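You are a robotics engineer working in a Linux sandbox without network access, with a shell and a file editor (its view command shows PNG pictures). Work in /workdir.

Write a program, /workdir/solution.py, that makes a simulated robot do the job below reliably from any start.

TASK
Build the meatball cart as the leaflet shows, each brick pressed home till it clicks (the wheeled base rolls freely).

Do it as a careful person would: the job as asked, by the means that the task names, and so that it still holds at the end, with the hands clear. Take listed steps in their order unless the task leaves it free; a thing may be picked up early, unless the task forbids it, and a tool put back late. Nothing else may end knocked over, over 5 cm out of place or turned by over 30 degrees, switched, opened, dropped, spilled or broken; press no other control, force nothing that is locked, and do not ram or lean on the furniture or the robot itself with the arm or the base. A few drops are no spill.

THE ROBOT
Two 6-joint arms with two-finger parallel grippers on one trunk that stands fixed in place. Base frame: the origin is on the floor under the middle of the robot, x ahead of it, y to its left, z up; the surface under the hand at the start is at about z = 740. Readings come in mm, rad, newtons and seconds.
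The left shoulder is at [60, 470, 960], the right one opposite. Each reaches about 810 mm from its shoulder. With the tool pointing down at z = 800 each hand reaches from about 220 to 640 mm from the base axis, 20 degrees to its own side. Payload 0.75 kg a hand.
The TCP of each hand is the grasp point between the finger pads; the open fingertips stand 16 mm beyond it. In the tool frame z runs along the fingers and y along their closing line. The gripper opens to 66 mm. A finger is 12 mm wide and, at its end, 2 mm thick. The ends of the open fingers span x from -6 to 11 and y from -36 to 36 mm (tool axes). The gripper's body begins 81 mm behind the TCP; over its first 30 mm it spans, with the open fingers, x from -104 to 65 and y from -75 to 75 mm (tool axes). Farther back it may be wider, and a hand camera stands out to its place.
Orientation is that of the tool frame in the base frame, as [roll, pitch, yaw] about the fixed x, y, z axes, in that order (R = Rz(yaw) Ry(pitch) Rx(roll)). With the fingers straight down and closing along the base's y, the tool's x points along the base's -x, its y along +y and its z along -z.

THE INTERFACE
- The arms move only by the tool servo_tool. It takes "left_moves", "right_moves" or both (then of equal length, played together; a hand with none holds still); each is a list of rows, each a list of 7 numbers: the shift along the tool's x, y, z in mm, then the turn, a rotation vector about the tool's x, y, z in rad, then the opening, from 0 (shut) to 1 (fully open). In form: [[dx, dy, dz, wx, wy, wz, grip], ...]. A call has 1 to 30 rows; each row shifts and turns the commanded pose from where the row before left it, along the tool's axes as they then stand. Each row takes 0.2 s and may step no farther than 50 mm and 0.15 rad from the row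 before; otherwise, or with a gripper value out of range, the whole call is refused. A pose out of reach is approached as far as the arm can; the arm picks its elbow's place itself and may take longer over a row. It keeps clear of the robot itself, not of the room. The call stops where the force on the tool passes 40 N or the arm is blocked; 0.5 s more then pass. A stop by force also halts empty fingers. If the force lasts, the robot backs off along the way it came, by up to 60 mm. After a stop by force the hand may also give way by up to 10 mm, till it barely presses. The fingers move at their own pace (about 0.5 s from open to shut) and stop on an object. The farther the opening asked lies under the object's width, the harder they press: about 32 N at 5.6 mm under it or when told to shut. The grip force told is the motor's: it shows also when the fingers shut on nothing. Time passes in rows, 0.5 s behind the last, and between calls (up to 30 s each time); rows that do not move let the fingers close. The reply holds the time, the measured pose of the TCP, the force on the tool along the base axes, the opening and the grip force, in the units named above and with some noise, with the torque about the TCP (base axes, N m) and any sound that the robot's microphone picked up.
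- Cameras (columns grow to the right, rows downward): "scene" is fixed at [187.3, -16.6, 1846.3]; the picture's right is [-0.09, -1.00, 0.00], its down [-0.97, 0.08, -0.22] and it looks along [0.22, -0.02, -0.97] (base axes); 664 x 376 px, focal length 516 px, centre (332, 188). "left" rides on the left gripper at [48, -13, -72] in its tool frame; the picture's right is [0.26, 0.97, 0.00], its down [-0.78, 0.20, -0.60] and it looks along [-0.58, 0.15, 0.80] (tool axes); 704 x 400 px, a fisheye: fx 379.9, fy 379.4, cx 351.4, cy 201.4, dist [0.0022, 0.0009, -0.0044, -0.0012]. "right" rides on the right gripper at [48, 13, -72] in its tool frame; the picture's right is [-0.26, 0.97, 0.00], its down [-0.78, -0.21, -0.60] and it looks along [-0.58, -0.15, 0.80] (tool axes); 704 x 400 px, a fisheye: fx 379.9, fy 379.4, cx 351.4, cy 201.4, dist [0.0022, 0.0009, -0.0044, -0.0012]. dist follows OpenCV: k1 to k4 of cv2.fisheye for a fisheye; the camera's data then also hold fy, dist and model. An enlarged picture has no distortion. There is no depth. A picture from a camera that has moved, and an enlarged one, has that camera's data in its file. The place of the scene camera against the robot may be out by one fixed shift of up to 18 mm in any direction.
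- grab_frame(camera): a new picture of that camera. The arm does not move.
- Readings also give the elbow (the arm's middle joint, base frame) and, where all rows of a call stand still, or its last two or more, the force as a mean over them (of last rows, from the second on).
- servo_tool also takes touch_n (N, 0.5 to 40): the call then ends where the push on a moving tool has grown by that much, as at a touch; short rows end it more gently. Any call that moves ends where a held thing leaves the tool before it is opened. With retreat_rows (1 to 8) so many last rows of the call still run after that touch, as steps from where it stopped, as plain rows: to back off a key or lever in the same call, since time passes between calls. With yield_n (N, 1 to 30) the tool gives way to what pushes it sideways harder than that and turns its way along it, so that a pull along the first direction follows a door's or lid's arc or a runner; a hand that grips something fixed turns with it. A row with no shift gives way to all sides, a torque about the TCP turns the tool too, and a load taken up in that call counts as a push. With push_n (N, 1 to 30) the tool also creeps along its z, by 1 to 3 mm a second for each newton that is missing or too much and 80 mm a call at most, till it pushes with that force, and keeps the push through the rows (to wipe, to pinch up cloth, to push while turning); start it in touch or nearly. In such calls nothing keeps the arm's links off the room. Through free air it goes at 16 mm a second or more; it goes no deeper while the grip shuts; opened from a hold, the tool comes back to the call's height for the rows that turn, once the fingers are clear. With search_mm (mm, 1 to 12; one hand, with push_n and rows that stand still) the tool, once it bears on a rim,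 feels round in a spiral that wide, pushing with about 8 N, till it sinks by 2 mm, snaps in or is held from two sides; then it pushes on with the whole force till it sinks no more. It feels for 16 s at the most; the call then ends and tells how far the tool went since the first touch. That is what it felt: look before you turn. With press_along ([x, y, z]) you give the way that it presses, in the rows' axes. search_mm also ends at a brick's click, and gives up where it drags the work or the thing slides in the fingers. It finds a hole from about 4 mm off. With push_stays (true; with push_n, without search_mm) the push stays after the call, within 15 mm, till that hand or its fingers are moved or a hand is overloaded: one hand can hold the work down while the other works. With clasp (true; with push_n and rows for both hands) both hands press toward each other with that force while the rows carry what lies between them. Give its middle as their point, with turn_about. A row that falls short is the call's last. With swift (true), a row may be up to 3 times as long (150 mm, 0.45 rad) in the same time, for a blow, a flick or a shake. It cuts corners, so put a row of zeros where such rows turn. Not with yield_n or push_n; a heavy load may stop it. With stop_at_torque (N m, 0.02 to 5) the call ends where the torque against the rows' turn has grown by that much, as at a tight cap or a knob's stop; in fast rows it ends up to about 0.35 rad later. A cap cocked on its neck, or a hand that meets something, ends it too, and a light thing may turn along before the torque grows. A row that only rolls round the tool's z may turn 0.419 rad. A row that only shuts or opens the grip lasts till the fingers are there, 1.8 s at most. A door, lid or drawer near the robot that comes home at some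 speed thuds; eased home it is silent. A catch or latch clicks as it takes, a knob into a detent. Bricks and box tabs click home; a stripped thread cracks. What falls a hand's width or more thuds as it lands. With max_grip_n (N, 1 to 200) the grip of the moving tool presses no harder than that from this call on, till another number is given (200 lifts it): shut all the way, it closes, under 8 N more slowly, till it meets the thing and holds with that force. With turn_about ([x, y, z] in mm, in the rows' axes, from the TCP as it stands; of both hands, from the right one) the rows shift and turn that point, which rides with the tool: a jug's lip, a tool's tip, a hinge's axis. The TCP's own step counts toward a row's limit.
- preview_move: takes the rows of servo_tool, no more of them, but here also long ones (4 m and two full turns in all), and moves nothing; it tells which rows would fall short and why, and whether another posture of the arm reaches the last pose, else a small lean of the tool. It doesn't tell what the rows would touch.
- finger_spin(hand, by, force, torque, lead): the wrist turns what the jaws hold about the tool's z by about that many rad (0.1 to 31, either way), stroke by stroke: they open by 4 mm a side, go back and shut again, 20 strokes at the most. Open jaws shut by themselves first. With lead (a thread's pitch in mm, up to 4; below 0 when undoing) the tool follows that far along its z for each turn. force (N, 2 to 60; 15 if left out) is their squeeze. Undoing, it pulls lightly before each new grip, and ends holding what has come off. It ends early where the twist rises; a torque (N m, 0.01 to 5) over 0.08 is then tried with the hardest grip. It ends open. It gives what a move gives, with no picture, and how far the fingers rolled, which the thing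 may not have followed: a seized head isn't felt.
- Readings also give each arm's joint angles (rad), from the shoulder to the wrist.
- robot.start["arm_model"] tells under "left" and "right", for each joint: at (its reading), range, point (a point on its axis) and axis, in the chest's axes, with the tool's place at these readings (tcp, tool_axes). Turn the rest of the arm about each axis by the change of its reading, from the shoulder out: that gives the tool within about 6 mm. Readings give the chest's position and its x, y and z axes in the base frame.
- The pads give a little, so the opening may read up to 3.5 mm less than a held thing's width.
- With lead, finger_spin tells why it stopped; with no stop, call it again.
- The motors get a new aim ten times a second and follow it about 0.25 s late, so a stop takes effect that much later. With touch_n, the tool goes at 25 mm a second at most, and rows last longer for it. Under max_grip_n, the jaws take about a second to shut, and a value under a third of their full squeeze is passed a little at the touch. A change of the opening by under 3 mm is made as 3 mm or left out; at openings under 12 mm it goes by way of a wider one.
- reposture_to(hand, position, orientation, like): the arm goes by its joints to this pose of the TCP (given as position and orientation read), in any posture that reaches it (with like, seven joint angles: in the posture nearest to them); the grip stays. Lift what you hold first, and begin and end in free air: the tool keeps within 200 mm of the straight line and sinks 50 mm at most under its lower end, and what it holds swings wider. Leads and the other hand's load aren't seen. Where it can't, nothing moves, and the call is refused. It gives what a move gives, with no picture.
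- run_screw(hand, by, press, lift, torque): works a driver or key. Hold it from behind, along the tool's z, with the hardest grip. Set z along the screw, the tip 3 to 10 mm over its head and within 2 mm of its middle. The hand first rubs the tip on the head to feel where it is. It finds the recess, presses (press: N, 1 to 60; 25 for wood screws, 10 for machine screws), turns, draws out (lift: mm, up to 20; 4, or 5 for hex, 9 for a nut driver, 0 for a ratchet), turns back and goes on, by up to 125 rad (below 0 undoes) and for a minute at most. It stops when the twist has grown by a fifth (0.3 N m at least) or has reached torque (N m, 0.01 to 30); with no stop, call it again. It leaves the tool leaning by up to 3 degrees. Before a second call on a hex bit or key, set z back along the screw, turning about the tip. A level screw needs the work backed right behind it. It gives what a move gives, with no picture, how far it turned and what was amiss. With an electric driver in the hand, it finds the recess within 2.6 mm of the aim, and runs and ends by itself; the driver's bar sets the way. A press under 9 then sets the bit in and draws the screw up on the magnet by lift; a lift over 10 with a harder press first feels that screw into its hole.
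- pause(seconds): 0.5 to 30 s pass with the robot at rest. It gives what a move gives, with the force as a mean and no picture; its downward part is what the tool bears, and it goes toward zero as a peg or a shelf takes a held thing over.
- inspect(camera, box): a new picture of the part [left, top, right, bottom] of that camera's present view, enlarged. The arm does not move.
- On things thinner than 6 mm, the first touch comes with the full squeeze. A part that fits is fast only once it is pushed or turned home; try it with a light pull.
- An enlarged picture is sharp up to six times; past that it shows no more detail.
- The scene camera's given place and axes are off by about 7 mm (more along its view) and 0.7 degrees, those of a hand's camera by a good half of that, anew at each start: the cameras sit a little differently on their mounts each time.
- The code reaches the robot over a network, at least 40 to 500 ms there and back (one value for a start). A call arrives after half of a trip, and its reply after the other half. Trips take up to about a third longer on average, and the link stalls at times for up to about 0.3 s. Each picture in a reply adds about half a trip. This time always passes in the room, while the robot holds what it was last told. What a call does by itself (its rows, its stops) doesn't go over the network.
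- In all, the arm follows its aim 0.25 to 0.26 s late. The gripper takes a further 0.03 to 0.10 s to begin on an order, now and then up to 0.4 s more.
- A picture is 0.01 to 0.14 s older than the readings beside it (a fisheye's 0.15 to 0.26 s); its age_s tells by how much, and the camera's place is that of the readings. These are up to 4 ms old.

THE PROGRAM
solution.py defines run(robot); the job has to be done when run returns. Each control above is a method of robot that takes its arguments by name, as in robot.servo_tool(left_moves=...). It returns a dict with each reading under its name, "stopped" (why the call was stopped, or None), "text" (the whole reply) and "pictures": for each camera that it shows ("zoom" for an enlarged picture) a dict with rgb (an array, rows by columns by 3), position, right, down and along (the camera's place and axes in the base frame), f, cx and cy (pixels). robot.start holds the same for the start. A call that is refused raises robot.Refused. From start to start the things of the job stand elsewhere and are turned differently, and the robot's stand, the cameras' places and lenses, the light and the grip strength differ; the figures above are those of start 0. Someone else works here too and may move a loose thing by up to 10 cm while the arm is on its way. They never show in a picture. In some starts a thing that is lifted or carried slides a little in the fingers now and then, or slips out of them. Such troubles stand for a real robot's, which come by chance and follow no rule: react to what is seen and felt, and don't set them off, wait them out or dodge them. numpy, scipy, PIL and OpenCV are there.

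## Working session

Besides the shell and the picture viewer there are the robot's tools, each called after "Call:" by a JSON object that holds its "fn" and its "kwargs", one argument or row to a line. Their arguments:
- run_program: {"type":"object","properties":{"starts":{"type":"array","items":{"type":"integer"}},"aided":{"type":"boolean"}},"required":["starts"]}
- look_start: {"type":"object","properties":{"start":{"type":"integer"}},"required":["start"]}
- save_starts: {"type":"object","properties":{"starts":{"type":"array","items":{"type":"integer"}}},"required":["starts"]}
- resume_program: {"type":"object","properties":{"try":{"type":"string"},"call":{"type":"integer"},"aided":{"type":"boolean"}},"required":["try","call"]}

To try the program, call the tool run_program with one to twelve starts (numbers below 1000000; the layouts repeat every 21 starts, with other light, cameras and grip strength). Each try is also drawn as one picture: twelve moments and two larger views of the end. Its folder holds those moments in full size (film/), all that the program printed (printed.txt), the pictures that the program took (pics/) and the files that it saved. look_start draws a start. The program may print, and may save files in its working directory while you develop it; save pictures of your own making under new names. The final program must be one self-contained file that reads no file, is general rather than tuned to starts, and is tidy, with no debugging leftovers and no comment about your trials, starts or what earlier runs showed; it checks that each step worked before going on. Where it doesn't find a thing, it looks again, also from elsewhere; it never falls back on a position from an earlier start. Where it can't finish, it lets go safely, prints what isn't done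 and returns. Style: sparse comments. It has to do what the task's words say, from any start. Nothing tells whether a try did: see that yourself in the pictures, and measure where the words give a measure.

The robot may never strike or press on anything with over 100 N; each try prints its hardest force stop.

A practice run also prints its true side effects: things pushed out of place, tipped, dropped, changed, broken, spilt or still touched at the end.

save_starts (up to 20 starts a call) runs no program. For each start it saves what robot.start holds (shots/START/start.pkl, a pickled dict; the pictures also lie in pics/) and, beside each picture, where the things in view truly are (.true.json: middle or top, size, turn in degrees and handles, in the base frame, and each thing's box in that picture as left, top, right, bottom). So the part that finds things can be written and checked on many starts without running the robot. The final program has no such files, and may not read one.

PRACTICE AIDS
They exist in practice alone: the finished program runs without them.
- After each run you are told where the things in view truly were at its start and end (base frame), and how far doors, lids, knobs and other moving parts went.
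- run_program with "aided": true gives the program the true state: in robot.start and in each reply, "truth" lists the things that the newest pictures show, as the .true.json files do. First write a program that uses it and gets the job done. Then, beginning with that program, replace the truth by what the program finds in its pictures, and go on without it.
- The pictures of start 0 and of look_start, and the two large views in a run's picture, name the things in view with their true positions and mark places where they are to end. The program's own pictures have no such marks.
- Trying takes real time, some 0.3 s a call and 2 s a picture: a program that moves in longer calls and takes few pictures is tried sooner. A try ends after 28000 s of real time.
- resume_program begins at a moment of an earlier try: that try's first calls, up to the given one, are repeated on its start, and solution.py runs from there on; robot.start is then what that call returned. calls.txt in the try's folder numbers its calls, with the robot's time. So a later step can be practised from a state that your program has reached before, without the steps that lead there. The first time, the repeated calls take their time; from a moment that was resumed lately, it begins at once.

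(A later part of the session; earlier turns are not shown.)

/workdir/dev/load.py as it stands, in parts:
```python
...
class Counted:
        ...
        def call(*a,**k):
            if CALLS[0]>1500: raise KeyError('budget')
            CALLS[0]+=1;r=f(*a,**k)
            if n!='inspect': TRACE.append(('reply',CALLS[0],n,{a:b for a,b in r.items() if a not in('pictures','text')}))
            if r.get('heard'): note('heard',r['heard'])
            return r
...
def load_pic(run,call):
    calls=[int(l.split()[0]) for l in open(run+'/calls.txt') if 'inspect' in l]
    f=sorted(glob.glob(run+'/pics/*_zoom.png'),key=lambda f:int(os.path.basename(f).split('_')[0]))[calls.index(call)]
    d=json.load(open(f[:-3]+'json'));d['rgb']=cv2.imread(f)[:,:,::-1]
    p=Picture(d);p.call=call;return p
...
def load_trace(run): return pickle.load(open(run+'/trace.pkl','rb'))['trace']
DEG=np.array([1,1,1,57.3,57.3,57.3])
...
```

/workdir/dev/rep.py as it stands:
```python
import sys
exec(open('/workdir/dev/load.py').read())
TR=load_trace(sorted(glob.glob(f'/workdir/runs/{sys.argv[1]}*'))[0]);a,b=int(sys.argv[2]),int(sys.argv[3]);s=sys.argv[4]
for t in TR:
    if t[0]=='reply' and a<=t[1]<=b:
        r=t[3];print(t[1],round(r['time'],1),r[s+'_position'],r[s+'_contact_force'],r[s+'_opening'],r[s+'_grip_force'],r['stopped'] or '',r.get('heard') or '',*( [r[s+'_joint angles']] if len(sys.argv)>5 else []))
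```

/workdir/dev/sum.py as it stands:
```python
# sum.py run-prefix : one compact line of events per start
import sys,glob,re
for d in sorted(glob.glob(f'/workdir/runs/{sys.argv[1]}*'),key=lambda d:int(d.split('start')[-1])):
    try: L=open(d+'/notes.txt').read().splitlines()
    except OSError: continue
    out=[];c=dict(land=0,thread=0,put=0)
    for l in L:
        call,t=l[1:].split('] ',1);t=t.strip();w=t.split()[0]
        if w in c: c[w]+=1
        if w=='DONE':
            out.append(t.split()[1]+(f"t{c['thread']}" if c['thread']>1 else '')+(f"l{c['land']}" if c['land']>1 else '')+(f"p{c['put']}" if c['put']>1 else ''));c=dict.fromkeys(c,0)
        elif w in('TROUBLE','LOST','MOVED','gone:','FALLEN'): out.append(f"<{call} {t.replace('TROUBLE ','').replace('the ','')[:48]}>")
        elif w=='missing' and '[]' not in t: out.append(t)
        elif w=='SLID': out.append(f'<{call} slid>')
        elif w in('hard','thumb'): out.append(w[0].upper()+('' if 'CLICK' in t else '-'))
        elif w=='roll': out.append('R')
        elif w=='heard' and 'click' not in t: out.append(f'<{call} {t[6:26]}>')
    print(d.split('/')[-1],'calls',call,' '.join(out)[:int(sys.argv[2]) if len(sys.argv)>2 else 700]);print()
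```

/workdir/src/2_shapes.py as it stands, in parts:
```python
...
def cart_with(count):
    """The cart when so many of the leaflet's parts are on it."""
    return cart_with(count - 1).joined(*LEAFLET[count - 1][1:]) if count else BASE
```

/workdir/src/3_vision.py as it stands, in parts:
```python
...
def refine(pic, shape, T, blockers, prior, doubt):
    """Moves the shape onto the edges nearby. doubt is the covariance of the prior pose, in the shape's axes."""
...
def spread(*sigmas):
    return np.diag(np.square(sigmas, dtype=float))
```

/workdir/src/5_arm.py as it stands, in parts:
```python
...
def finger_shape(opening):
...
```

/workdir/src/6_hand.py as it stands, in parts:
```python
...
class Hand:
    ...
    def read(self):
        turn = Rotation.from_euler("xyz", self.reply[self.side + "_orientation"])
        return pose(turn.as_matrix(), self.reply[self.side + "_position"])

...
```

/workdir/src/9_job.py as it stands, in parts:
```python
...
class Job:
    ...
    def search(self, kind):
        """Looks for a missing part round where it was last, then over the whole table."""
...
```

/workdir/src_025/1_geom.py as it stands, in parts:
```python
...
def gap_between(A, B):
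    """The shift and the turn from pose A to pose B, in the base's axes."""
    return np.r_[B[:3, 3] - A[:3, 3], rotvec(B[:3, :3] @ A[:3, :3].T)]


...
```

```bash
cd /workdir && cat > dev/nn.sh <<'E'
#!/bin/bash
# nn.sh run from to [drop]
awk -F'[][]' -v a=$2 -v b=$3 '$2>=a && $2<=b' /workdir/runs/$1/notes.txt | grep -v -E "${4:-xxxx}" | sed -E 's/ +/ /g; s/\[ /[/g; s/ \]/]/g; s/([0-9]\.[0-9])[0-9]+/\1/g; s/\.([] ])/\1/g; s/ (brick|plate)//; s/^\[([0-9]+)\]/\1/' | cut -c1-115
E
python3 dev/sum.py 029 800
```

```text
029_start1 calls 778 0p2 1l2 <143 gone: white 1x4 brick [453. 260.] 143> <143 white 1x4 brick was not where it had been> <153 slid> 2 <197 slid> H 3 H T- 4 H T- 5 6l2 7 8 9 10 <485 slid> 11 H 12t2l2 <591 slid> 13 <648 pop> T 14l2 15 16 <717 slid> <734 slid> H 17 18

029_start6 calls 1070 <72 stopped in row 14 (left hand): held thing left t> <72 LOST wheeled base 0.0 [558.   319.6  819.41]> 0p5 <145 slid> 1 <195 white 1x4 brick needs another grip> 2 3 H- T 4 <326 yellow 3x4 plate needs another grip> <328 yellow 3x4 plate needs another grip> H T- 5 6 7l2 8 9l2 <548 slid> 10l3 <616 slid> 11t2 12 <688 slid> <699 thud> <699 stopped in row 5 (left hand): held thing left to> <699 LOST window frame 0.0 [438.09 372.92 852.85]> <700 thud> <704 FALLEN 0.4 89 [526. 394. 859.] 3.04> <706 FALLEN 0.55 121 [506. 434. 855.] 2.13> <708 window frame was not where it had been> <710 gone: window frame [506. 434.] 710> <712 FALLEN 0.55 128 [517. 421. 851.] 1.59> <714 window frame was not where it had been> <722 FALLEN 0.38 66 [530. 381. 846.] 1.52> <724 FALLEN 0.34 74 [541. 453. 866.] 2.46> <72

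029_start9 calls 801 0l3p2 1l4 2 3 H- T- 4 H- T 5 6l3 H 7l3 <426 gone: white round brick [ 291. -379.] 426> <426 white round brick was not where it had been> <431 arm does not follow> 8 9 10l3 11 12 13l2 R 14 15 16 <733 slid> 17l2 18

029_start12 calls 937 0p2 1l2 H 2t2 <182 gone: green round brick [ 575. -284.] 182> <182 green round brick was not where it had been> 3l5 H T- 4 H T- 5 6 7 8 9 10l3p2 <614 slid> <616 brown 1x1 round brick cannot be pressed on as it> 11 12l2 13t2l2 R 14 15 <824 slid> H 16t2 17 18

029_start13 calls 893 <56 blue 2x4 brick needs another grip> <58 blue 2x4 brick needs another grip> <68 arm does not follow> 0p2 1 <186 slid> 2l4 3 H- T 4l4 H- T 5 6 7 8 9 10 11 12 13l2 14 15 <628 slid> H- T- T- T- <687 red sloped brick did not click> <700 stopped in row 17 (left hand): force on tool pas> <706 stopped in row 5 (left hand): force on tool pass> <710 FALLEN 0.52 88 [393. 365. 760.] 3.06> <712 FALLEN 0.48 69 [496. 221. 759.] 1.55> <714 gone: cart [478. 529.] 714> <714 FALLEN 0.84 79 [383. 345. 844.] 0.05> <728 stopped in row 17 (left hand): force on tool pas> <731 pop> <734 stopped in row 6 (left hand): force on tool pass> <738 FALLEN 0.61 99 [406.  11. 761.] 3.11> <741 red sloped brick was not where it had been> <746 gone: red sloped brick [404.  13.] 746> <748 FALLEN 0.83 133 [366.  68. 768.] 3.0

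029_start14 calls 872 <50 slid> 0l5 1l3 2 <227 gone: orange 2x2 brick [385. 190.] 227> 3 H T- 4 H T- 5 6 H- T 7l2 8 9 10l2 11 12 13t2 14 15l2 16 <812 slid> H 17 18

029_start15 calls 238 0p2 1 2 <183 slid> <186 cart is not where it was> <195 gone: cart [479. 380.] 195> <203 FALLEN 0.94 104 [485. 231. 773.] 0.01> <211 pop> <211 stopped in row 17 (left hand): force on tool pas> <218 stopped in row 8 (left hand): force on tool pass> <222 gone: cart [485. 215.] 222> <222 FALLEN 0.42 48 [318. 357. 756.] 1.58> <224 FALLEN 0.43 45 [330. 324. 756.] 1.65> <226 FALLEN 0.34 39 [337. 378. 761.] 3.09> <228 FALLEN 0.37 35 [331. 338. 764.] 3.09> <230 FALLEN 0.18 24 [351. 354. 753.] 1.57> <232 FALLEN 0.25 31 [345. 347. 767.] 3.08> <234 FALLEN 0.33 35 [350. 364. 756.] 1.57> <236 FALLEN 0.41 39 [331. 358. 761.] 3.1> <238 FALLEN 0.57 34 [333. 328. 763.] 3.12>

029_start16 calls 830 0 1l3 2 3 T- 4l2 H- T 5l2 6 7 8 H 9 <462 slid> 10 <504 slid> <519 slid> <521 brown 1x1 round brick cannot be pressed on as it> <537 slid> <539 brown 1x1 round brick cannot be pressed on as it> 11p3 12 13 H- 14 15 <712 slid> 16 <748 slid> H 17t2l3 18
```

```bash
cd /workdir && dev/nn.sh 029_start15 168 204 "found|  at "; python3 dev/rep.py 029_start15 176 187 left | cut -c1-100; python3 dev/show.py 029_start15 178,183,186 og
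```

```text
170 shut 30.1 27.4
172 held 0.7 65 [0.3 0.1 -0.3 -0.2 -0.0 -0] | slid 0.7 
172 look 
172 mount green round gate 4.3 [0 0 0] roll 0.0
174 held 0.7 69 [0.3 0.1 -0.5 -0.1 -0.0 -0.2] | slid 0.8 [0.5 0.0 -0.8 -0.0 0.1 -0.1]
174 look cart (0.7, 288)
176 held 0.8 73 [0.4 0.1 -0.5 -0.2 -0.0 -0.1] | slid 0.8 [0.6 0.0 -0.9 -0.0 0.1 -0.0]
176 look cart (0.8, 272)
182 land [0.1 0.8 4.0] 11.4 -> [0.7 0.8 1.8] 20.0 
183 held 0.4 38 [1.2 -0.1 0.0 0.1 -0.6 -1] | slid 0.8 [0.0 0 -1.2 -0.3 -8.6 -1.1]
183 SLID [0.0 0 -1.2 -0.3 -8.6 -1.1]
183 seen [-1.4 -0.2 4.4 -2.5 -2.6 0.9] 0.3 105
186 held 0.8 76 [-0.0 0.0 0.0 -0.3 0.2 -0.2] | slid 0.8 
186 along 0.3 35526
186 weak 0.2 1.0 100
186 look cart not seen
186 TROUBLE the cart is not where it was
186 put green round [460 230] 0.0
187 heard click
188 held 0.8 74 [-0.0 0.0 0.0 -0.3 0.3 -0.3] | slid 0.8 
188 look 
189 down [-19.2 -0.2 -28.8 1.8 3.6 -0.4] [-5.1 6.8 39.3]
193 weak 0.1 0.7 19
193 look green round not seen
195 weak 0.0 0.4 14
195 gone: cart [479 380] 195
195 look cart not seen
197 weak 0.2 0.7 32
197 look green round not seen
199 weak 0.2 0.9 28
199 look green round not seen
201 weak 0.2 0.6 23
201 look green round not seen
203 FALLEN 0.9 104 [485 231 773] 0.0
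203 look 
203 pick green round left [485 231] cost 3 tilt -0.0 off 0 z 9.7 open 45.6 ASTRAY
177 334.0 [477.9, 397.3, 805.0] [1.8, 0.1, 3.9] 30.1 27.2  
178 336.3 [477.1, 397.0, 805.0] [1.5, -0.8, 4.1] 30.1 27.2  
179 337.8 [477.5, 397.5, 800.9] [-8.1, 2.5, 11.4] 30.1 26.6  
180 338.9 [478.9, 397.9, 799.6] [-1.3, 1.1, 14.4] 30.4 27.1  
181 340.1 [478.2, 397.6, 798.6] [-0.6, 1.0, 17.4] 30.4 27.1  
182 341.2 [478.0, 397.6, 798.6] [2.9, 0.9, 20.0] 30.4 27.1  
184 342.6 [477.9, 397.4, 798.7] [0.0, -0.2, -3.5] 30.4 27.1  
185 344.4 [480.2, 395.8, 806.5] [-10.9, 0.7, 0.9] 30.4 26.7  
187 349.4 [466.4, 230.1, 796.8] [-1.9, 2.6, 15.2] 30.4 26.9  clickTraceback (most recent call last):
  File "/workdir/dev/show.py", line 8, in <module>
    pic=load_pic(run,c);T=[t for t in TR if t[0]=='track' and t[2]==c]
  File "<string>", line 29, in load_pic
ValueError: 178 is not in list
```

View /tmp/s.png

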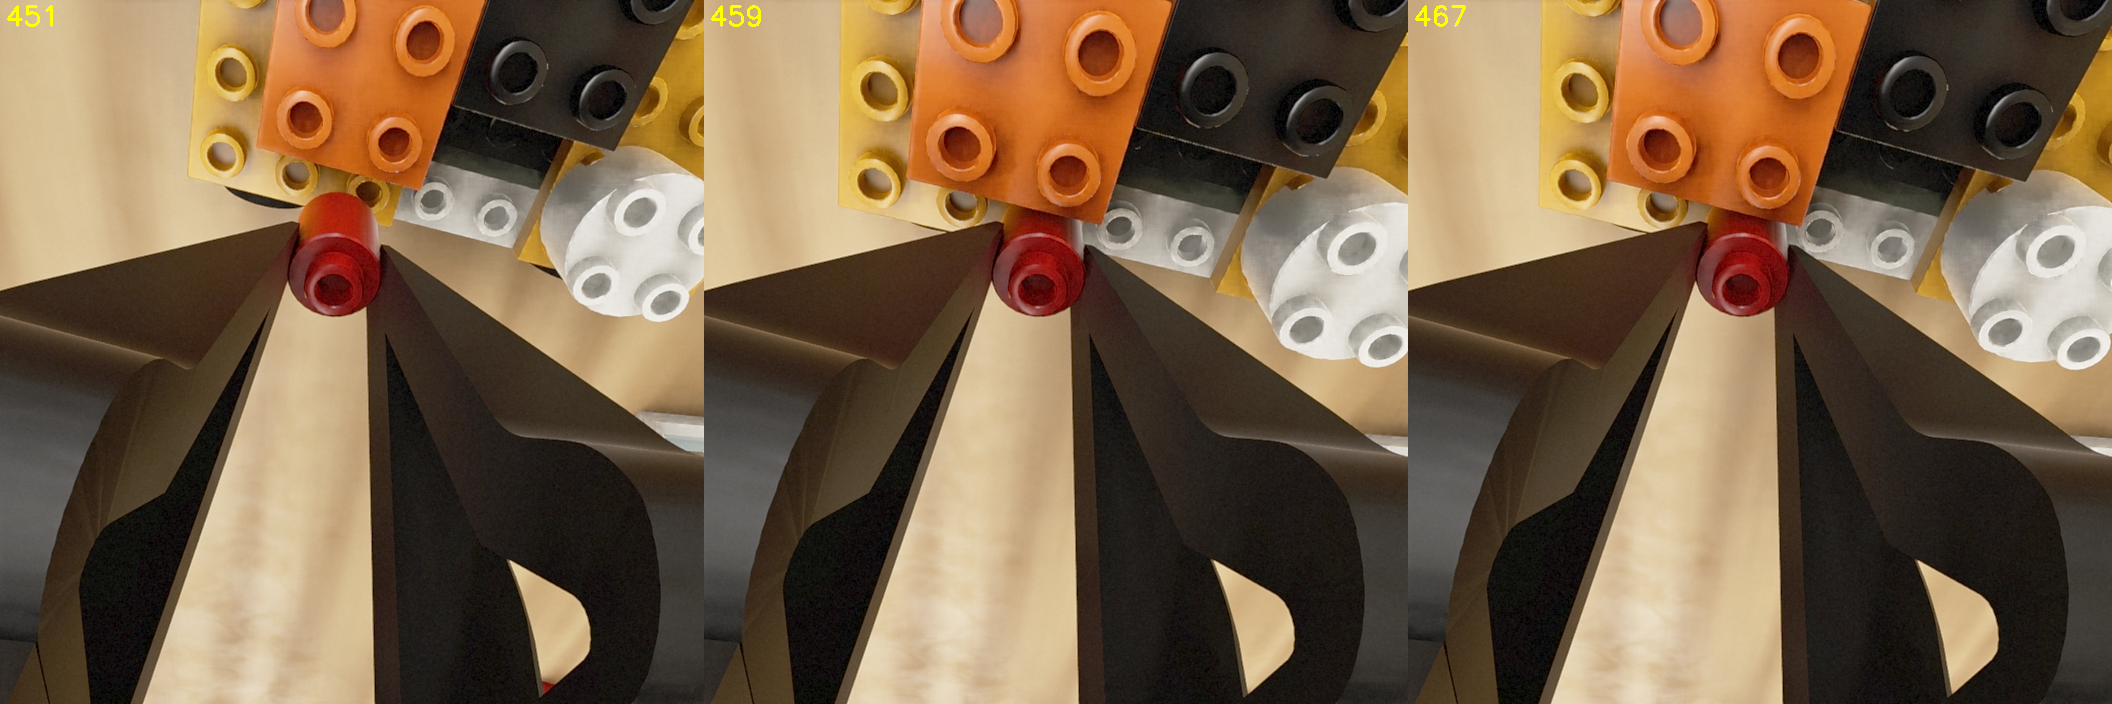

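```bash
cd /workdir && python3 dev/show.py 029_start15 176,183,186,188 gs
```

```text
(no output)
```

View /tmp/s.png

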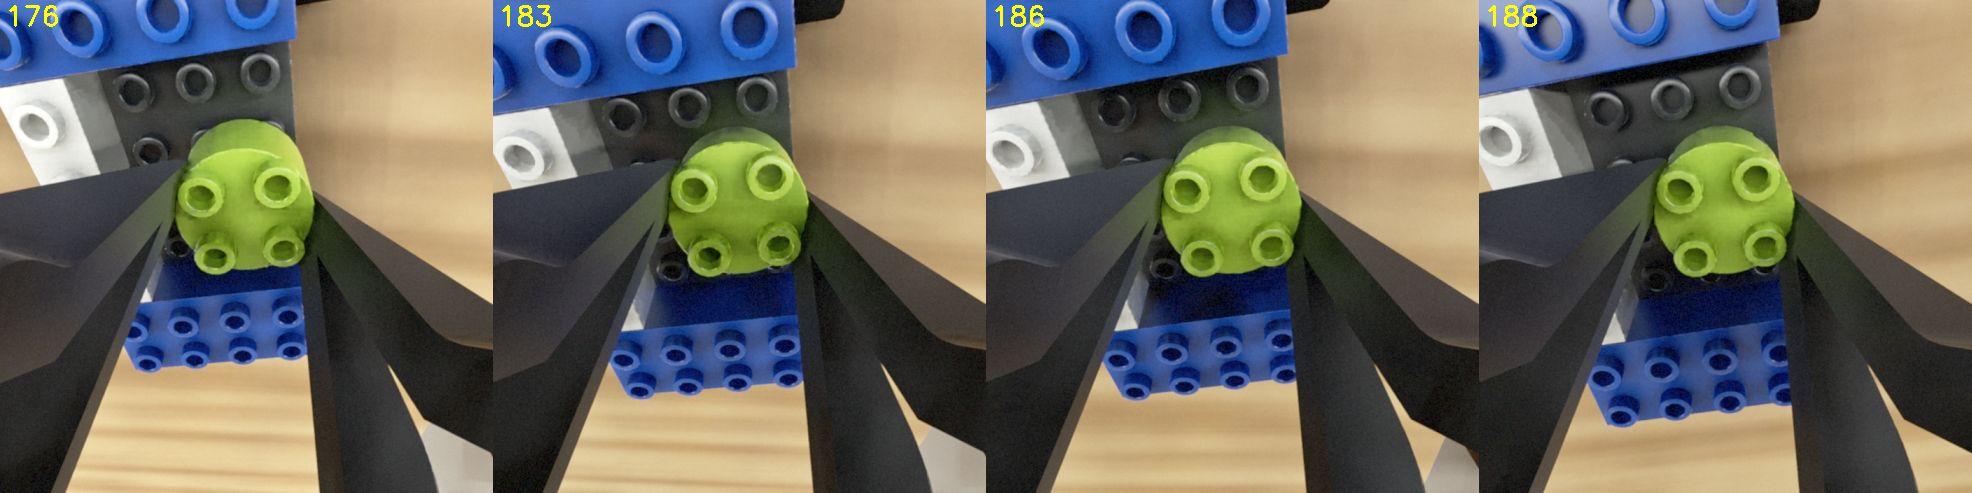

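```bash
cd /workdir && dev/nn.sh 029_start13 610 702 "found|  at |held 0.[78].*slid 0.. $"; echo; dev/nn.sh 029_start6 670 702 "found|  at |held 0.[78].*slid 0.. $"; python3 dev/rep.py 029_start6 682 700 left | cut -c1-90
```

```text
614 heard click
614 land [1.5 0.3 3.4] 8.6 -> [-0.5 0.5 -0.0] 17.9 CLICK
615 home [-0.1 0.5 -0.5] 26.9
619 look cart (0.7, 475)
619 DONE 15 white 2x2 loose 0 cpu 104
619 pick red sloped left [463 210] cost 1 tilt -0.0 off 0 z 6.2 open 45.6 
621 look red sloped (0.7, 96)
624 shut 30.4 32.9
626 held 0.7 77 [0.8 0.0 -0.4 0.0 -0.0 -0.3] | slid 0.7 
626 look 
626 mount red sloped gate 19.2 [-1 0 0] roll 0.4
628 held 0.7 77 [0.8 -0.1 -0.3 0.0 0.1 -0.0] | slid 0.8 [1.0 -0.0 -0.7 0.3 2.3 -0.1]
628 SLID [1.0 -0.0 -0.7 0.3 2.3 -0.1]
628 look cart (0.8, 436)
630 held 0.7 81 [-0.0 -0.1 -0.0 -0.0 -0.5 0.1] | slid 0.7 
630 look cart (0.8, 467)
634 held 0.7 82 [-0.0 -0.1 -0.0 -0.0 -0.4 0.1] | slid 0.7 
634 look cart (0.8, 478)
634 thread [-2.3 -0.6 13.7 0.0 -0.0 0.2] [-8 -1 2]
639 land [6.4 -0.6 5.8] 10.4 -> [6.6 0.5 0.6] 22.8 
640 seen [-1.1 -0.1 1.4 0.0 -0.2 -0.5] 0.8 456
643 hard [-0.9 0.5 0.0] 35.7 
647 look cart (0.8, 676)
657 thumb [-26 -0 121.2] [0.5 0.2 0.2] [0.9 0.1 1.3] 
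660 look cart (0.7, 303)
671 thumb [-26 -0 121.2] [-1.0 0.0 -0.1] [0.8 0.3 1.7] 
674 look cart (0.7, 304)
684 thumb [-26 -0 121.2] [-0.5 0.1 -0.2] [-0.1 0.4 1.5] 
687 look cart (0.7, 306)
687 TROUBLE the red sloped did not click
692 look red sloped (0.8, 92)
692 pick red sloped left [440 540] cost 2 tilt -0.0 off 0 z 6.2 open 45.6 ASTRAY
694 look red sloped (0.6, 85)
697 shut 30.6 33.7
699 held 0.6 68 [-0.3 -0.3 0.0 -0.2 -0.1 0.1] | slid 0.7 [-2.7 0.0 1.1 0.3 5.4 -1.0]
699 look 
699 put red sloped [350 360] 0.0
700 TROUBLE stopped in row 17 (left hand): the force on the tool passed its limit at 46 N (the readings are from af
700 put red sloped [370 350] 0.0

671 held 0.8 145 [-0.4 -0.0 0.4 -0.0 -0.0 -0.1] | slid 0.8 
671 look 
672 down [-1.0 -0.7 -0.0 -0.3 -0.0 -0.1] [-7.4 -10.5 6.2]
676 look window frame (0.9, 162)
676 pick window frame left [460 100] cost 3 tilt -0.0 off 0 z 28.9 open 29.6 
679 look window frame (0.8, 158)
684 shut 14.4 27.8
686 held 0.6 106 [-0.2 0.0 -0.1 -0.5 0.0 0.0] | slid 0.6 
686 look 
686 mount window frame gate 19.2 [1 0 0] roll 1.1
688 held 0.4 66 [0.3 -0.7 0.0 -1.1 -0.3 -0.2] | slid 0.6 [-0.0 0 4.0 -0.0 -0.1 -0.1]
688 SLID [-0.0 0 4.0 -0.0 -0.1 -0.1]
688 look cart (0.7, 672)
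690 held 0.7 110 [-0.0 -0.0 0 -0.0 0.1 -0.0] | slid 0.7 
690 look cart (0.7, 436)
697 held 0.7 108 [-0.0 -0.0 0.0 -0.0 0.1 -0.0] | slid 0.7 
697 look cart (0.7, 450)
697 thread [2.7 -1.3 13.3 0.1 -0.1 -0.3] [-9 2 2]
699 heard thud
699 TROUBLE stopped in row 5 (left hand): the held thing left the tool; the commanded pose is now the measured one
699 LOST window frame 0.0 [438.0 372.9 852.8]
700 heard thud
682 1330.8 [456.7, 119.4, 783.1] [-3.5, 3.3, 4.2] 29.7 0.1  
683 1333.2 [458.4, 116.7, 785.9] [3.3, -2.5, 4.3] 29.7 0.1  
684 1334.4 [458.4, 116.8, 785.4] [-3.7, 4.2, 3.3] 14.4 27.8  
685 1336.1 [456.8, 117.9, 805.4] [7.6, -6.4, -7.0] 14.4 27.5  
687 1342.0 [421.3, 376.2, 902.2] [11.7, -2.6, -3.3] 14.4 28.2  
689 1345.0 [420.9, 378.6, 867.2] [0.0, 0.6, 3.2] 14.4 28.0  
691 1348.3 [417.3, 379.2, 863.8] [-6.7, 2.0, 1.9] 14.4 28.0  
692 1351.0 [422.8, 375.3, 867.8] [-8.4, 3.0, 1.8] 14.4 28.1  
693 1353.6 [423.6, 374.4, 869.5] [-8.4, 1.9, 2.0] 14.4 27.8  
694 1356.1 [423.5, 374.5, 869.1] [-7.1, 1.4, 1.8] 14.4 27.9  
695 1358.7 [424.1, 374.6, 869.8] [-7.0, 1.4, 2.0] 14.4 28.1  
696 1360.2 [426.1, 374.5, 860.7] [-8.9, 2.5, 2.4] 14.4 28.0  
698 1363.4 [427.0, 374.7, 858.1] [-9.0, 2.2, 1.4] 14.4 27.7  
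699 1365.7 [427.3, 375.0, 868.9] [-2.0, 0.8, -1.4] 0.0 22.2 stopped in row 5 (left hand): 
700 1367.3 [427.2, 374.7, 868.9] [1.2, -1.0, -0.5] 6.0 0.1  thud
```

```bash
cd /workdir && python3 dev/show.py 029_start13 640,647,660,687 029_start6 686,688,697,704 gs; cp /tmp/s.png /tmp/s1.png; python3 dev/rep.py 029_start13 635 660 left | cut -c1-100; ls runs/029_start6/film | head -20
```

```text
635 1126.0 [440.3, 541.9, 875.8] [-9.1, -1.2, 1.3] 30.4 33.2  
636 1127.7 [447.5, 539.6, 869.9] [-6.8, -2.6, 10.4] 30.4 33.3  
637 1129.0 [449.0, 539.3, 869.2] [-6.9, -2.6, 15.3] 30.4 33.1  
638 1130.0 [449.9, 539.1, 869.1] [-1.8, -1.0, 20.9] 30.4 33.0  
639 1131.1 [448.2, 540.7, 864.6] [3.1, 0.6, 22.8] 30.4 33.2  
641 1132.7 [447.7, 540.9, 864.2] [1.6, -1.7, 25.8] 30.4 32.9  
642 1133.8 [447.6, 540.9, 864.0] [3.8, 0.5, 33.6] 30.4 33.3  
643 1134.9 [447.4, 541.0, 863.9] [4.3, 1.2, 35.7] 30.4 32.9  
644 1135.7 [447.4, 540.4, 864.9] [-1.4, -1.1, -1.8] 30.4 33.2  
645 1137.1 [447.7, 541.5, 866.2] [-0.2, -0.3, -2.8] 35.4 0.0  
646 1139.2 [448.8, 541.3, 900.0] [0.1, 0.5, -6.4] 35.4 0.1  
648 1141.5 [462.9, 537.1, 904.9] [-8.6, -0.7, -0.3] 0.0 23.3  
649 1143.7 [466.8, 537.6, 895.0] [2.4, 0.5, 4.3] 0.0 22.8  
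650 1146.0 [464.0, 536.3, 892.0] [1.8, 1.1, 4.7] 0.0 23.2  
651 1148.3 [463.6, 536.3, 891.0] [1.4, -0.3, 4.3] 0.0 23.2  
652 1150.0 [463.3, 536.2, 879.2] [2.1, 0.3, 5.1] 0.0 23.3  
653 1151.0 [463.0, 536.1, 878.1] [1.5, 0.3, 12.7] 0.0 23.3  
654 1152.1 [463.6, 536.1, 878.0] [4.0, 0.2, 19.2] 0.0 23.1  
655 1153.4 [463.4, 536.3, 877.7] [2.6, 0.0, 27.2] 0.0 23.4  
656 1154.4 [463.2, 536.5, 877.5] [5.3, 0.9, 32.8] 0.0 23.4  
657 1156.0 [463.2, 536.7, 878.8] [0.9, 0.1, 1.3] 0.0 0.1 stopped in row 2 (left hand): the force on 
658 1156.8 [464.3, 536.0, 880.4] [-3.6, -0.1, -2.1] 0.0 0.0  
659 1158.9 [467.0, 535.8, 910.3] [1.3, 0.5, -6.8] 0.0 0.1  
00_0s.png
01_42s.png
02_134s.png
03_215s.png
04_337s.png
05_532s.png
06_823s.png
07_1015s.png
08_1258s.png
09_1557s.png
10_2036s.png
11_2462s.png
```

View /tmp/s1.png

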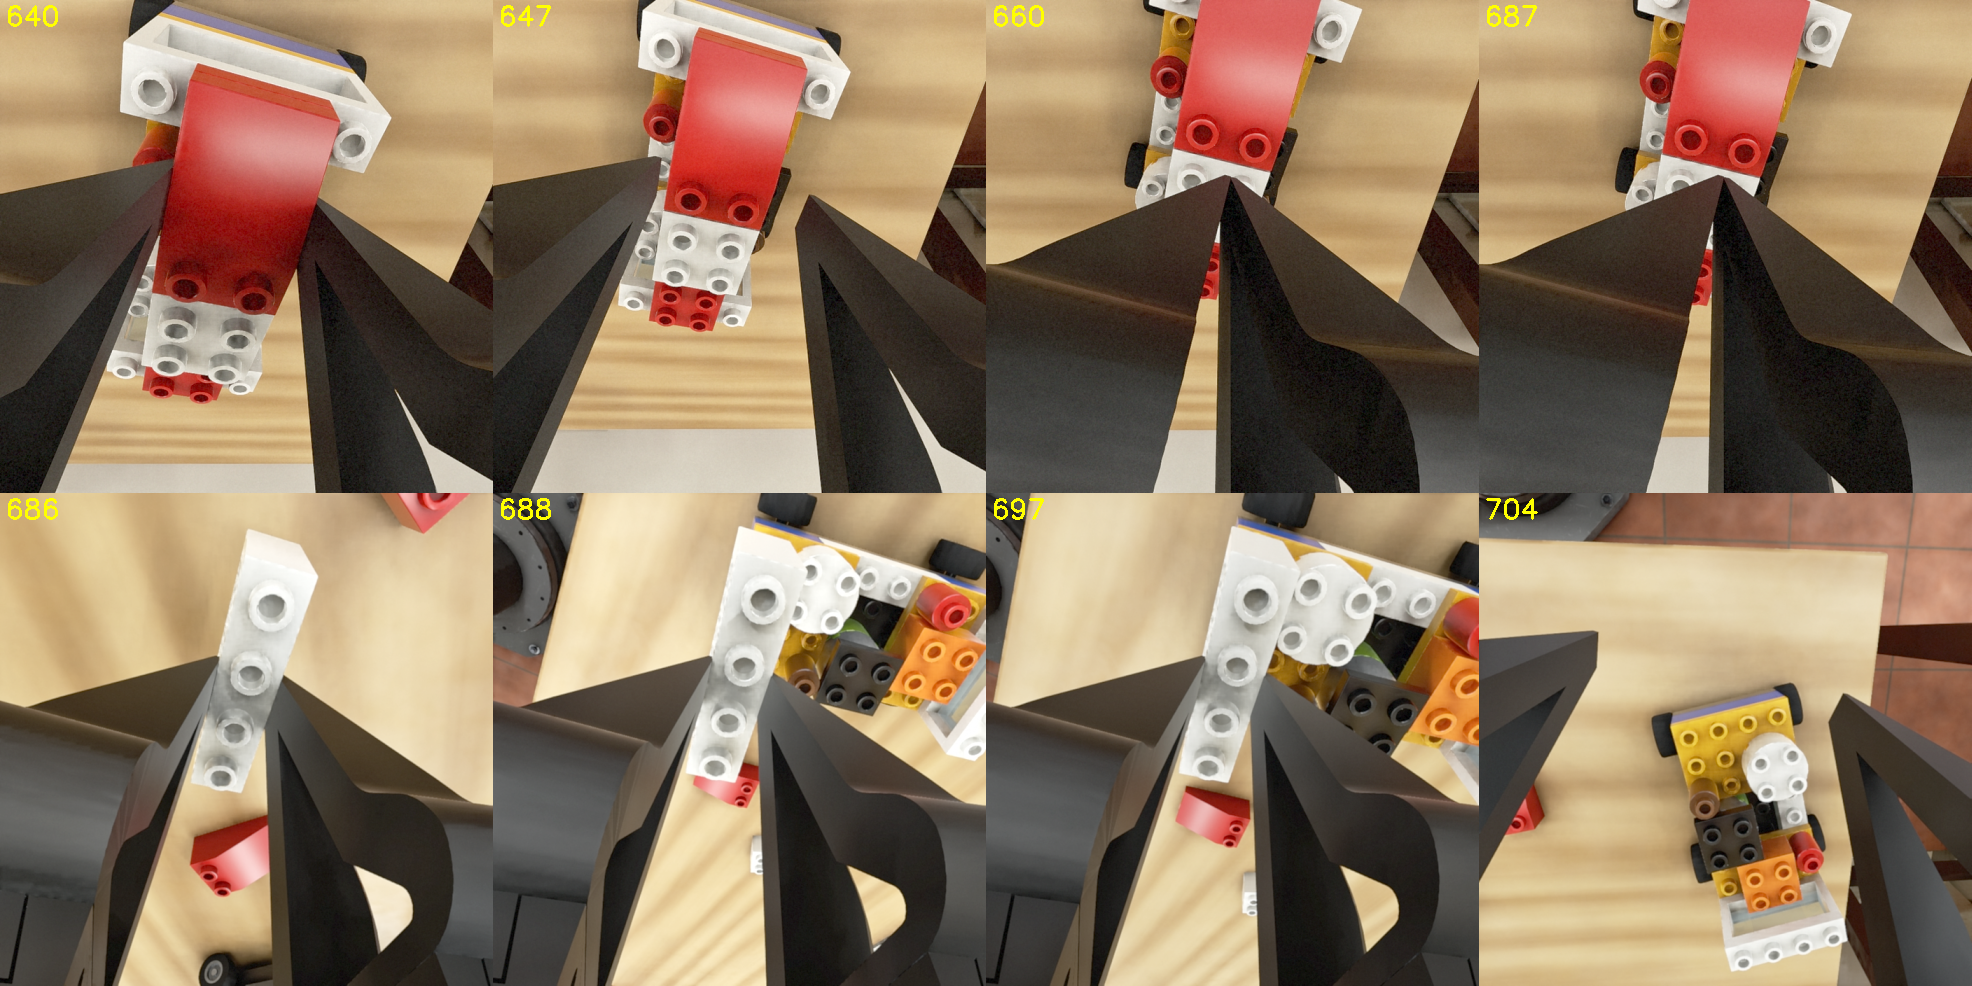

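```bash
cd /workdir && cat > dev/t39.py <<'E'
import sys
exec(open('/workdir/dev/load.py').read())
# t39 run count call... : pose of part number count-1 against the cart without it
run=sorted(glob.glob(f'/workdir/runs/{sys.argv[1]}'))[0];TR=load_trace(run);n=int(sys.argv[2]);_,kind,place=LEAFLET[n]
for c in map(int,sys.argv[3:]):
    pic=load_pic(run,c);t=[t for t in TR if t[0]=='track' and t[2]==c and not isinstance(t[3],str)][0]
    T=t[4];bl=[(finger_shape(35 if c<650 else 0),t[-1][0][1])]
    a=refine(pic,cart_with(n).shape,T,bl+[(kind.shape,T@place)],T,spread(2,2,2,.02,.02,.02))
    b=refine(pic,kind.shape,T@place,bl+[(cart_with(n).shape,a.T)],a.T@place,spread(1,1,2,.04,.04,.02))
    print(c,round(a.support,2),round(b.support,2),gap_between(place,inv(a.T)@b.T)*DEG)
E
python3 dev/t39.py 029_start13 16 647 660 674 687; for r in runs/02[89]*; do awk '/mount red sloped/{p=1} /DONE|TROUBLE/{p=0} p' $r/notes.txt | grep -E "land|seen|hard|thumb|home" | sed -E 's/^\[[0-9]+\]//; s/ +/ /g; s/\[ /[/g; s/([0-9]\.[0-9])[0-9]+/\1/g' | grep -v home | sed -E 's/land \[[^]]*\] [0-9.]* ->/land/' | tr '\n' ';' | cut -c1-260; echo; done
```

```text
647 0.86 0.78 [ 0.65  0.04 -0.38  0.25 -1.28  0.42]
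660 0.8 0.84 [-0.05  0.07 -0.    0.29  0.08  0.3 ]
674 0.76 0.73 [-0.09  0.06  0.02  0.34 -0.03  0.34]
687 0.78 0.82 [-0.04  0.08  0.01  0.3   0.06  0.32]

 land [6.4 0.0 4.4] 24.3 ; seen [-0.4 -0.4 3.5 -0.1 -0.2 -0.1] 0.8 481; seen [-1.3 4.5 5.7 -0.5 -0.4 0.0] 0.3 198; land [7.1 -0.1 4.3] 23.5 ; seen [-0.7 -0.6 4.5 0.2 -0.9 -0.3] 0.8 483; seen [0.3 2.8 4.2 -1.4 0.6 -0.1] 0.3 197; land [5.0 0.4 0.2] 23.9 CLICK; l

 land [1.9 -0.3 0.2] 23.7 CLICK; land [-4.1 -0.3 0.3 ] 16.4 CLICK;


 land [5.2 0.2 2.0] 23.3 ; seen [-1.1 0.0 2.0 0.1 -0.5 -0.0] 0.8 428; hard [-0.6 0.3 0.8] 36.2 CLICK; land [-1.7 -0.2 1.5] 23.1 ; seen [0.7 -0.0 1.5 -0.0 -0.9 0.2] 0.7 143; hard [-1.1 -0.2 0.6] 25.9 CLICK;

 land [3.7 0.3 -0.0] 27.0 CLICK; land [-2.6 0.3 0.7] 22.8 ; seen [1.6 -0.1 1.1 0.2 -0.1 0.0] 0.6 89; seen [1.7 -0.2 1.0 0.2 -0.2 -0.0] 0.5 85; look cart not seen;

 land [4.0 -0.2 0.4] 17.2 CLICK; land [-1.5 0.5 1.7 ] 23.5 ; seen [1.4 0.0 1.5 0.5 -0.2 -0.0] 0.7 119; hard [-1.7 0.6 -0.4] 37.7 CLICK;

 land [2.3 -0.5 1.6] 22.7 ; seen [-0.1 0.2 1.7 -0.0 0.5 0.0] 0.8 448; hard [0.8 -0.2 0.1] 0.8 CLICK; land [-5.0 -0.0 0.7] 17.7 CLICK;

 land [6.6 0.5 0.6] 22.8 ; seen [-1.1 -0.1 1.4 0.0 -0.2 -0.5] 0.8 456; hard [-0.9 0.5 0.0] 35.7 ; thumb [-26. -0. 121.2] [0.5 0.2 0.2] [0.9 0.1 1.3] ; thumb [-26. -0. 121.2] [-1.0 0.0 -0.1] [0.8 0.3 1.7] ; thumb [-26. -0. 121.2] [-0.5 0.1 -0.2] [-0.1 0.4 1.5] 

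 land [3.7 0.0 1.0] 21.0 CLICK; land [-1.0 0.9 1.9] 27.1 ; seen [0.2 -0.1 1.9 0.2 -0.5 0.0] 0.8 449; hard [-2.0 0.7 -0.8] 37.1 CLICK;


 land [2.2 0.4 -0.2] 23.8 CLICK; land [-7.6 -2.0 4.5] 24.7 ; seen [1.3 -2.4 1.9 -0.1 -0.4 0.5] 0.4 107; land [-5.9 -1.0 4.3] 24.0 ; seen [0.1 -1.2 5.8 0.3 -0.5 0.7] 0.4 74; land [-4.5 -0.1 1.2] 25.6 ; seen [1.2 -0.0 1.8 0.0 0.5 -0.4] 0.6 148; hard [3.3 -0.0 -0


 land [5.2 0.1 0.1] 22.6 CLICK; land [-0.1 0.8 4.9] 25.9 ; seen [0.5 1.0 5.1 0.3 -0.9 -0.3] 0.8 480; land [-1.6 -0.6 0.9] 18.3 CLICK;
```

```bash
cd /workdir && cat > dev/t40.py <<'E'
import sys,glob,re
for pre in sys.argv[1:]:
  for f in sorted(glob.glob(f'/workdir/runs/{pre}*/notes.txt')):
    out=[];name='';touched=False;n=0
    for l in open(f):
        m=re.search(r'\] pick (.*?) (left|right).* z (\S+)',l)
        if m: name=m.group(1)[:8]+'@'+m.group(3);touched=False
        if '  shut' in l: n+=1
        if '  land' in l or '  down' in l: touched=True
        if 'SLID' in l and not touched:
            v=[float(x) for x in re.findall(r'-?\d+\.?\d*',l[l.index('[',3):])];out.append(f'{name}({v[0]:.0f},{v[2]:.0f},{v[4]:.0f}°)')
        if 'LOST' in l: out.append('LOST '+name)
    print(f.split('/')[-2][1:],n,*out[:9])
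E
python3 dev/t40.py 025 027 028 029
```

```text
25_start0 29 wheeled @24.6(-3,-2,-0°) brown 1x@9.7(-1,1,1°) brown 1x@9.7(-1,1,4°) red slop@6.2(-0,-1,4°)
25_start1 6
25_start3 32 wheeled @24.6(-3,-0,0°) black 2x@1.4(1,4,1°) brown 1x@6.2(-1,1,2°) LOST red 2x8 @0.8 red slop@6.2(-2,-0,-4°) red slop@6.2(-1,-1,-3°)
25_start4 16 wheeled @24.6(0,5,0°)
25_start5 31 white 1x@9.7(-0,2,-0°) yellow 3@0.8(-0,3,-2°) brown 1x@9.7(0,3,-2°) brown 1x@9.7(-0,1,4°) red slop@6.2(-0,-2,4°) red slop@6.2(-0,-1,-3°)
25_start6 5 wheeled @35.5(1,1,-2°)
25_start7 0
25_start8 27 red slop@6.2(0,-1,5°) red slop@6.2(-0,-1,4°)
27_start1 26 black 2x@0.8(-0,3,-0°) brown 1x@6.2(-2,2,1°) brown 1x@6.2(1,2,-0°)
27_start10 42 yellow 3@1.4(0,-1,11°) red slop@6.2(1,-1,1°) red slop@6.2(0,-1,6°) red slop@6.2(1,-1,6°) red slop@6.2(-7,-1,5°)
27_start4 34 LOST wheeled @24.6 grey rou@6.2(-2,-2,-1°) window f@28.9(-0,5,-0°) red slop@6.2(1,3,6°)
27_start6 21 red slop@6.2(-2,3,-5°) blue 2x4@9.7(0,2,8°)
27_start7 16 grey rou@6.2(-0,-0,4°)
27_start9 0
28_start1 7
28_start10 31 red 1x1 @9.7(-2,2,-0°) red slop@6.2(-2,-0,4°)
28_start11 32 red 1x1 @6.2(-2,2,1°) brown 1x@9.7(-1,-0,3°) brown 1x@12.7(-1,2,5°)
28_start6 16 blue 2x4@9.7(1,2,8°)
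28_start7 30 blue 2x4@22.6(-2,-1,-1°) brown 1x@6.2(-2,2,2°) red slop@6.2(0,-2,4°) red slop@6.2(1,-1,-1°)
28_start9 30 red slop@6.2(0,-1,7°)
29_start1 30 white 1x@9.7(-0,3,0°) green ro@9.7(-0,2,-0°) brown 1x@6.2(-1,1,2°) window f@28.9(0,6,-0°) red slop@6.2(-2,0,-3°) red slop@6.2(-2,-1,-3°)
29_start12 35 brown 1x@9.7(-3,4,-3°) red slop@6.2(-1,-1,4°)
29_start13 28 red slop@6.2(1,-1,2°)
29_start14 31 wheeled @24.6(3,0,0°) red slop@6.2(-1,-0,5°)
29_start15 9
29_start16 33 red 1x1 @6.2(-2,2,2°) brown 1x@6.2(-2,2,1°) brown 1x@9.7(-2,2,2°) brown 1x@9.7(-1,2,2°) red slop@6.2(-0,-0,6°) red slop@6.2(1,-0,-3°)
29_start6 30 LOST wheeled @35.5 blue 2x4@9.7(0,2,8°) red 1x1 @9.7(0,-0,-2°) brown 1x@9.7(-1,1,3°) window f@28.9(-0,4,-0°) LOST window f@28.9
29_start9 28 red slop@6.2(1,-1,1°)
```

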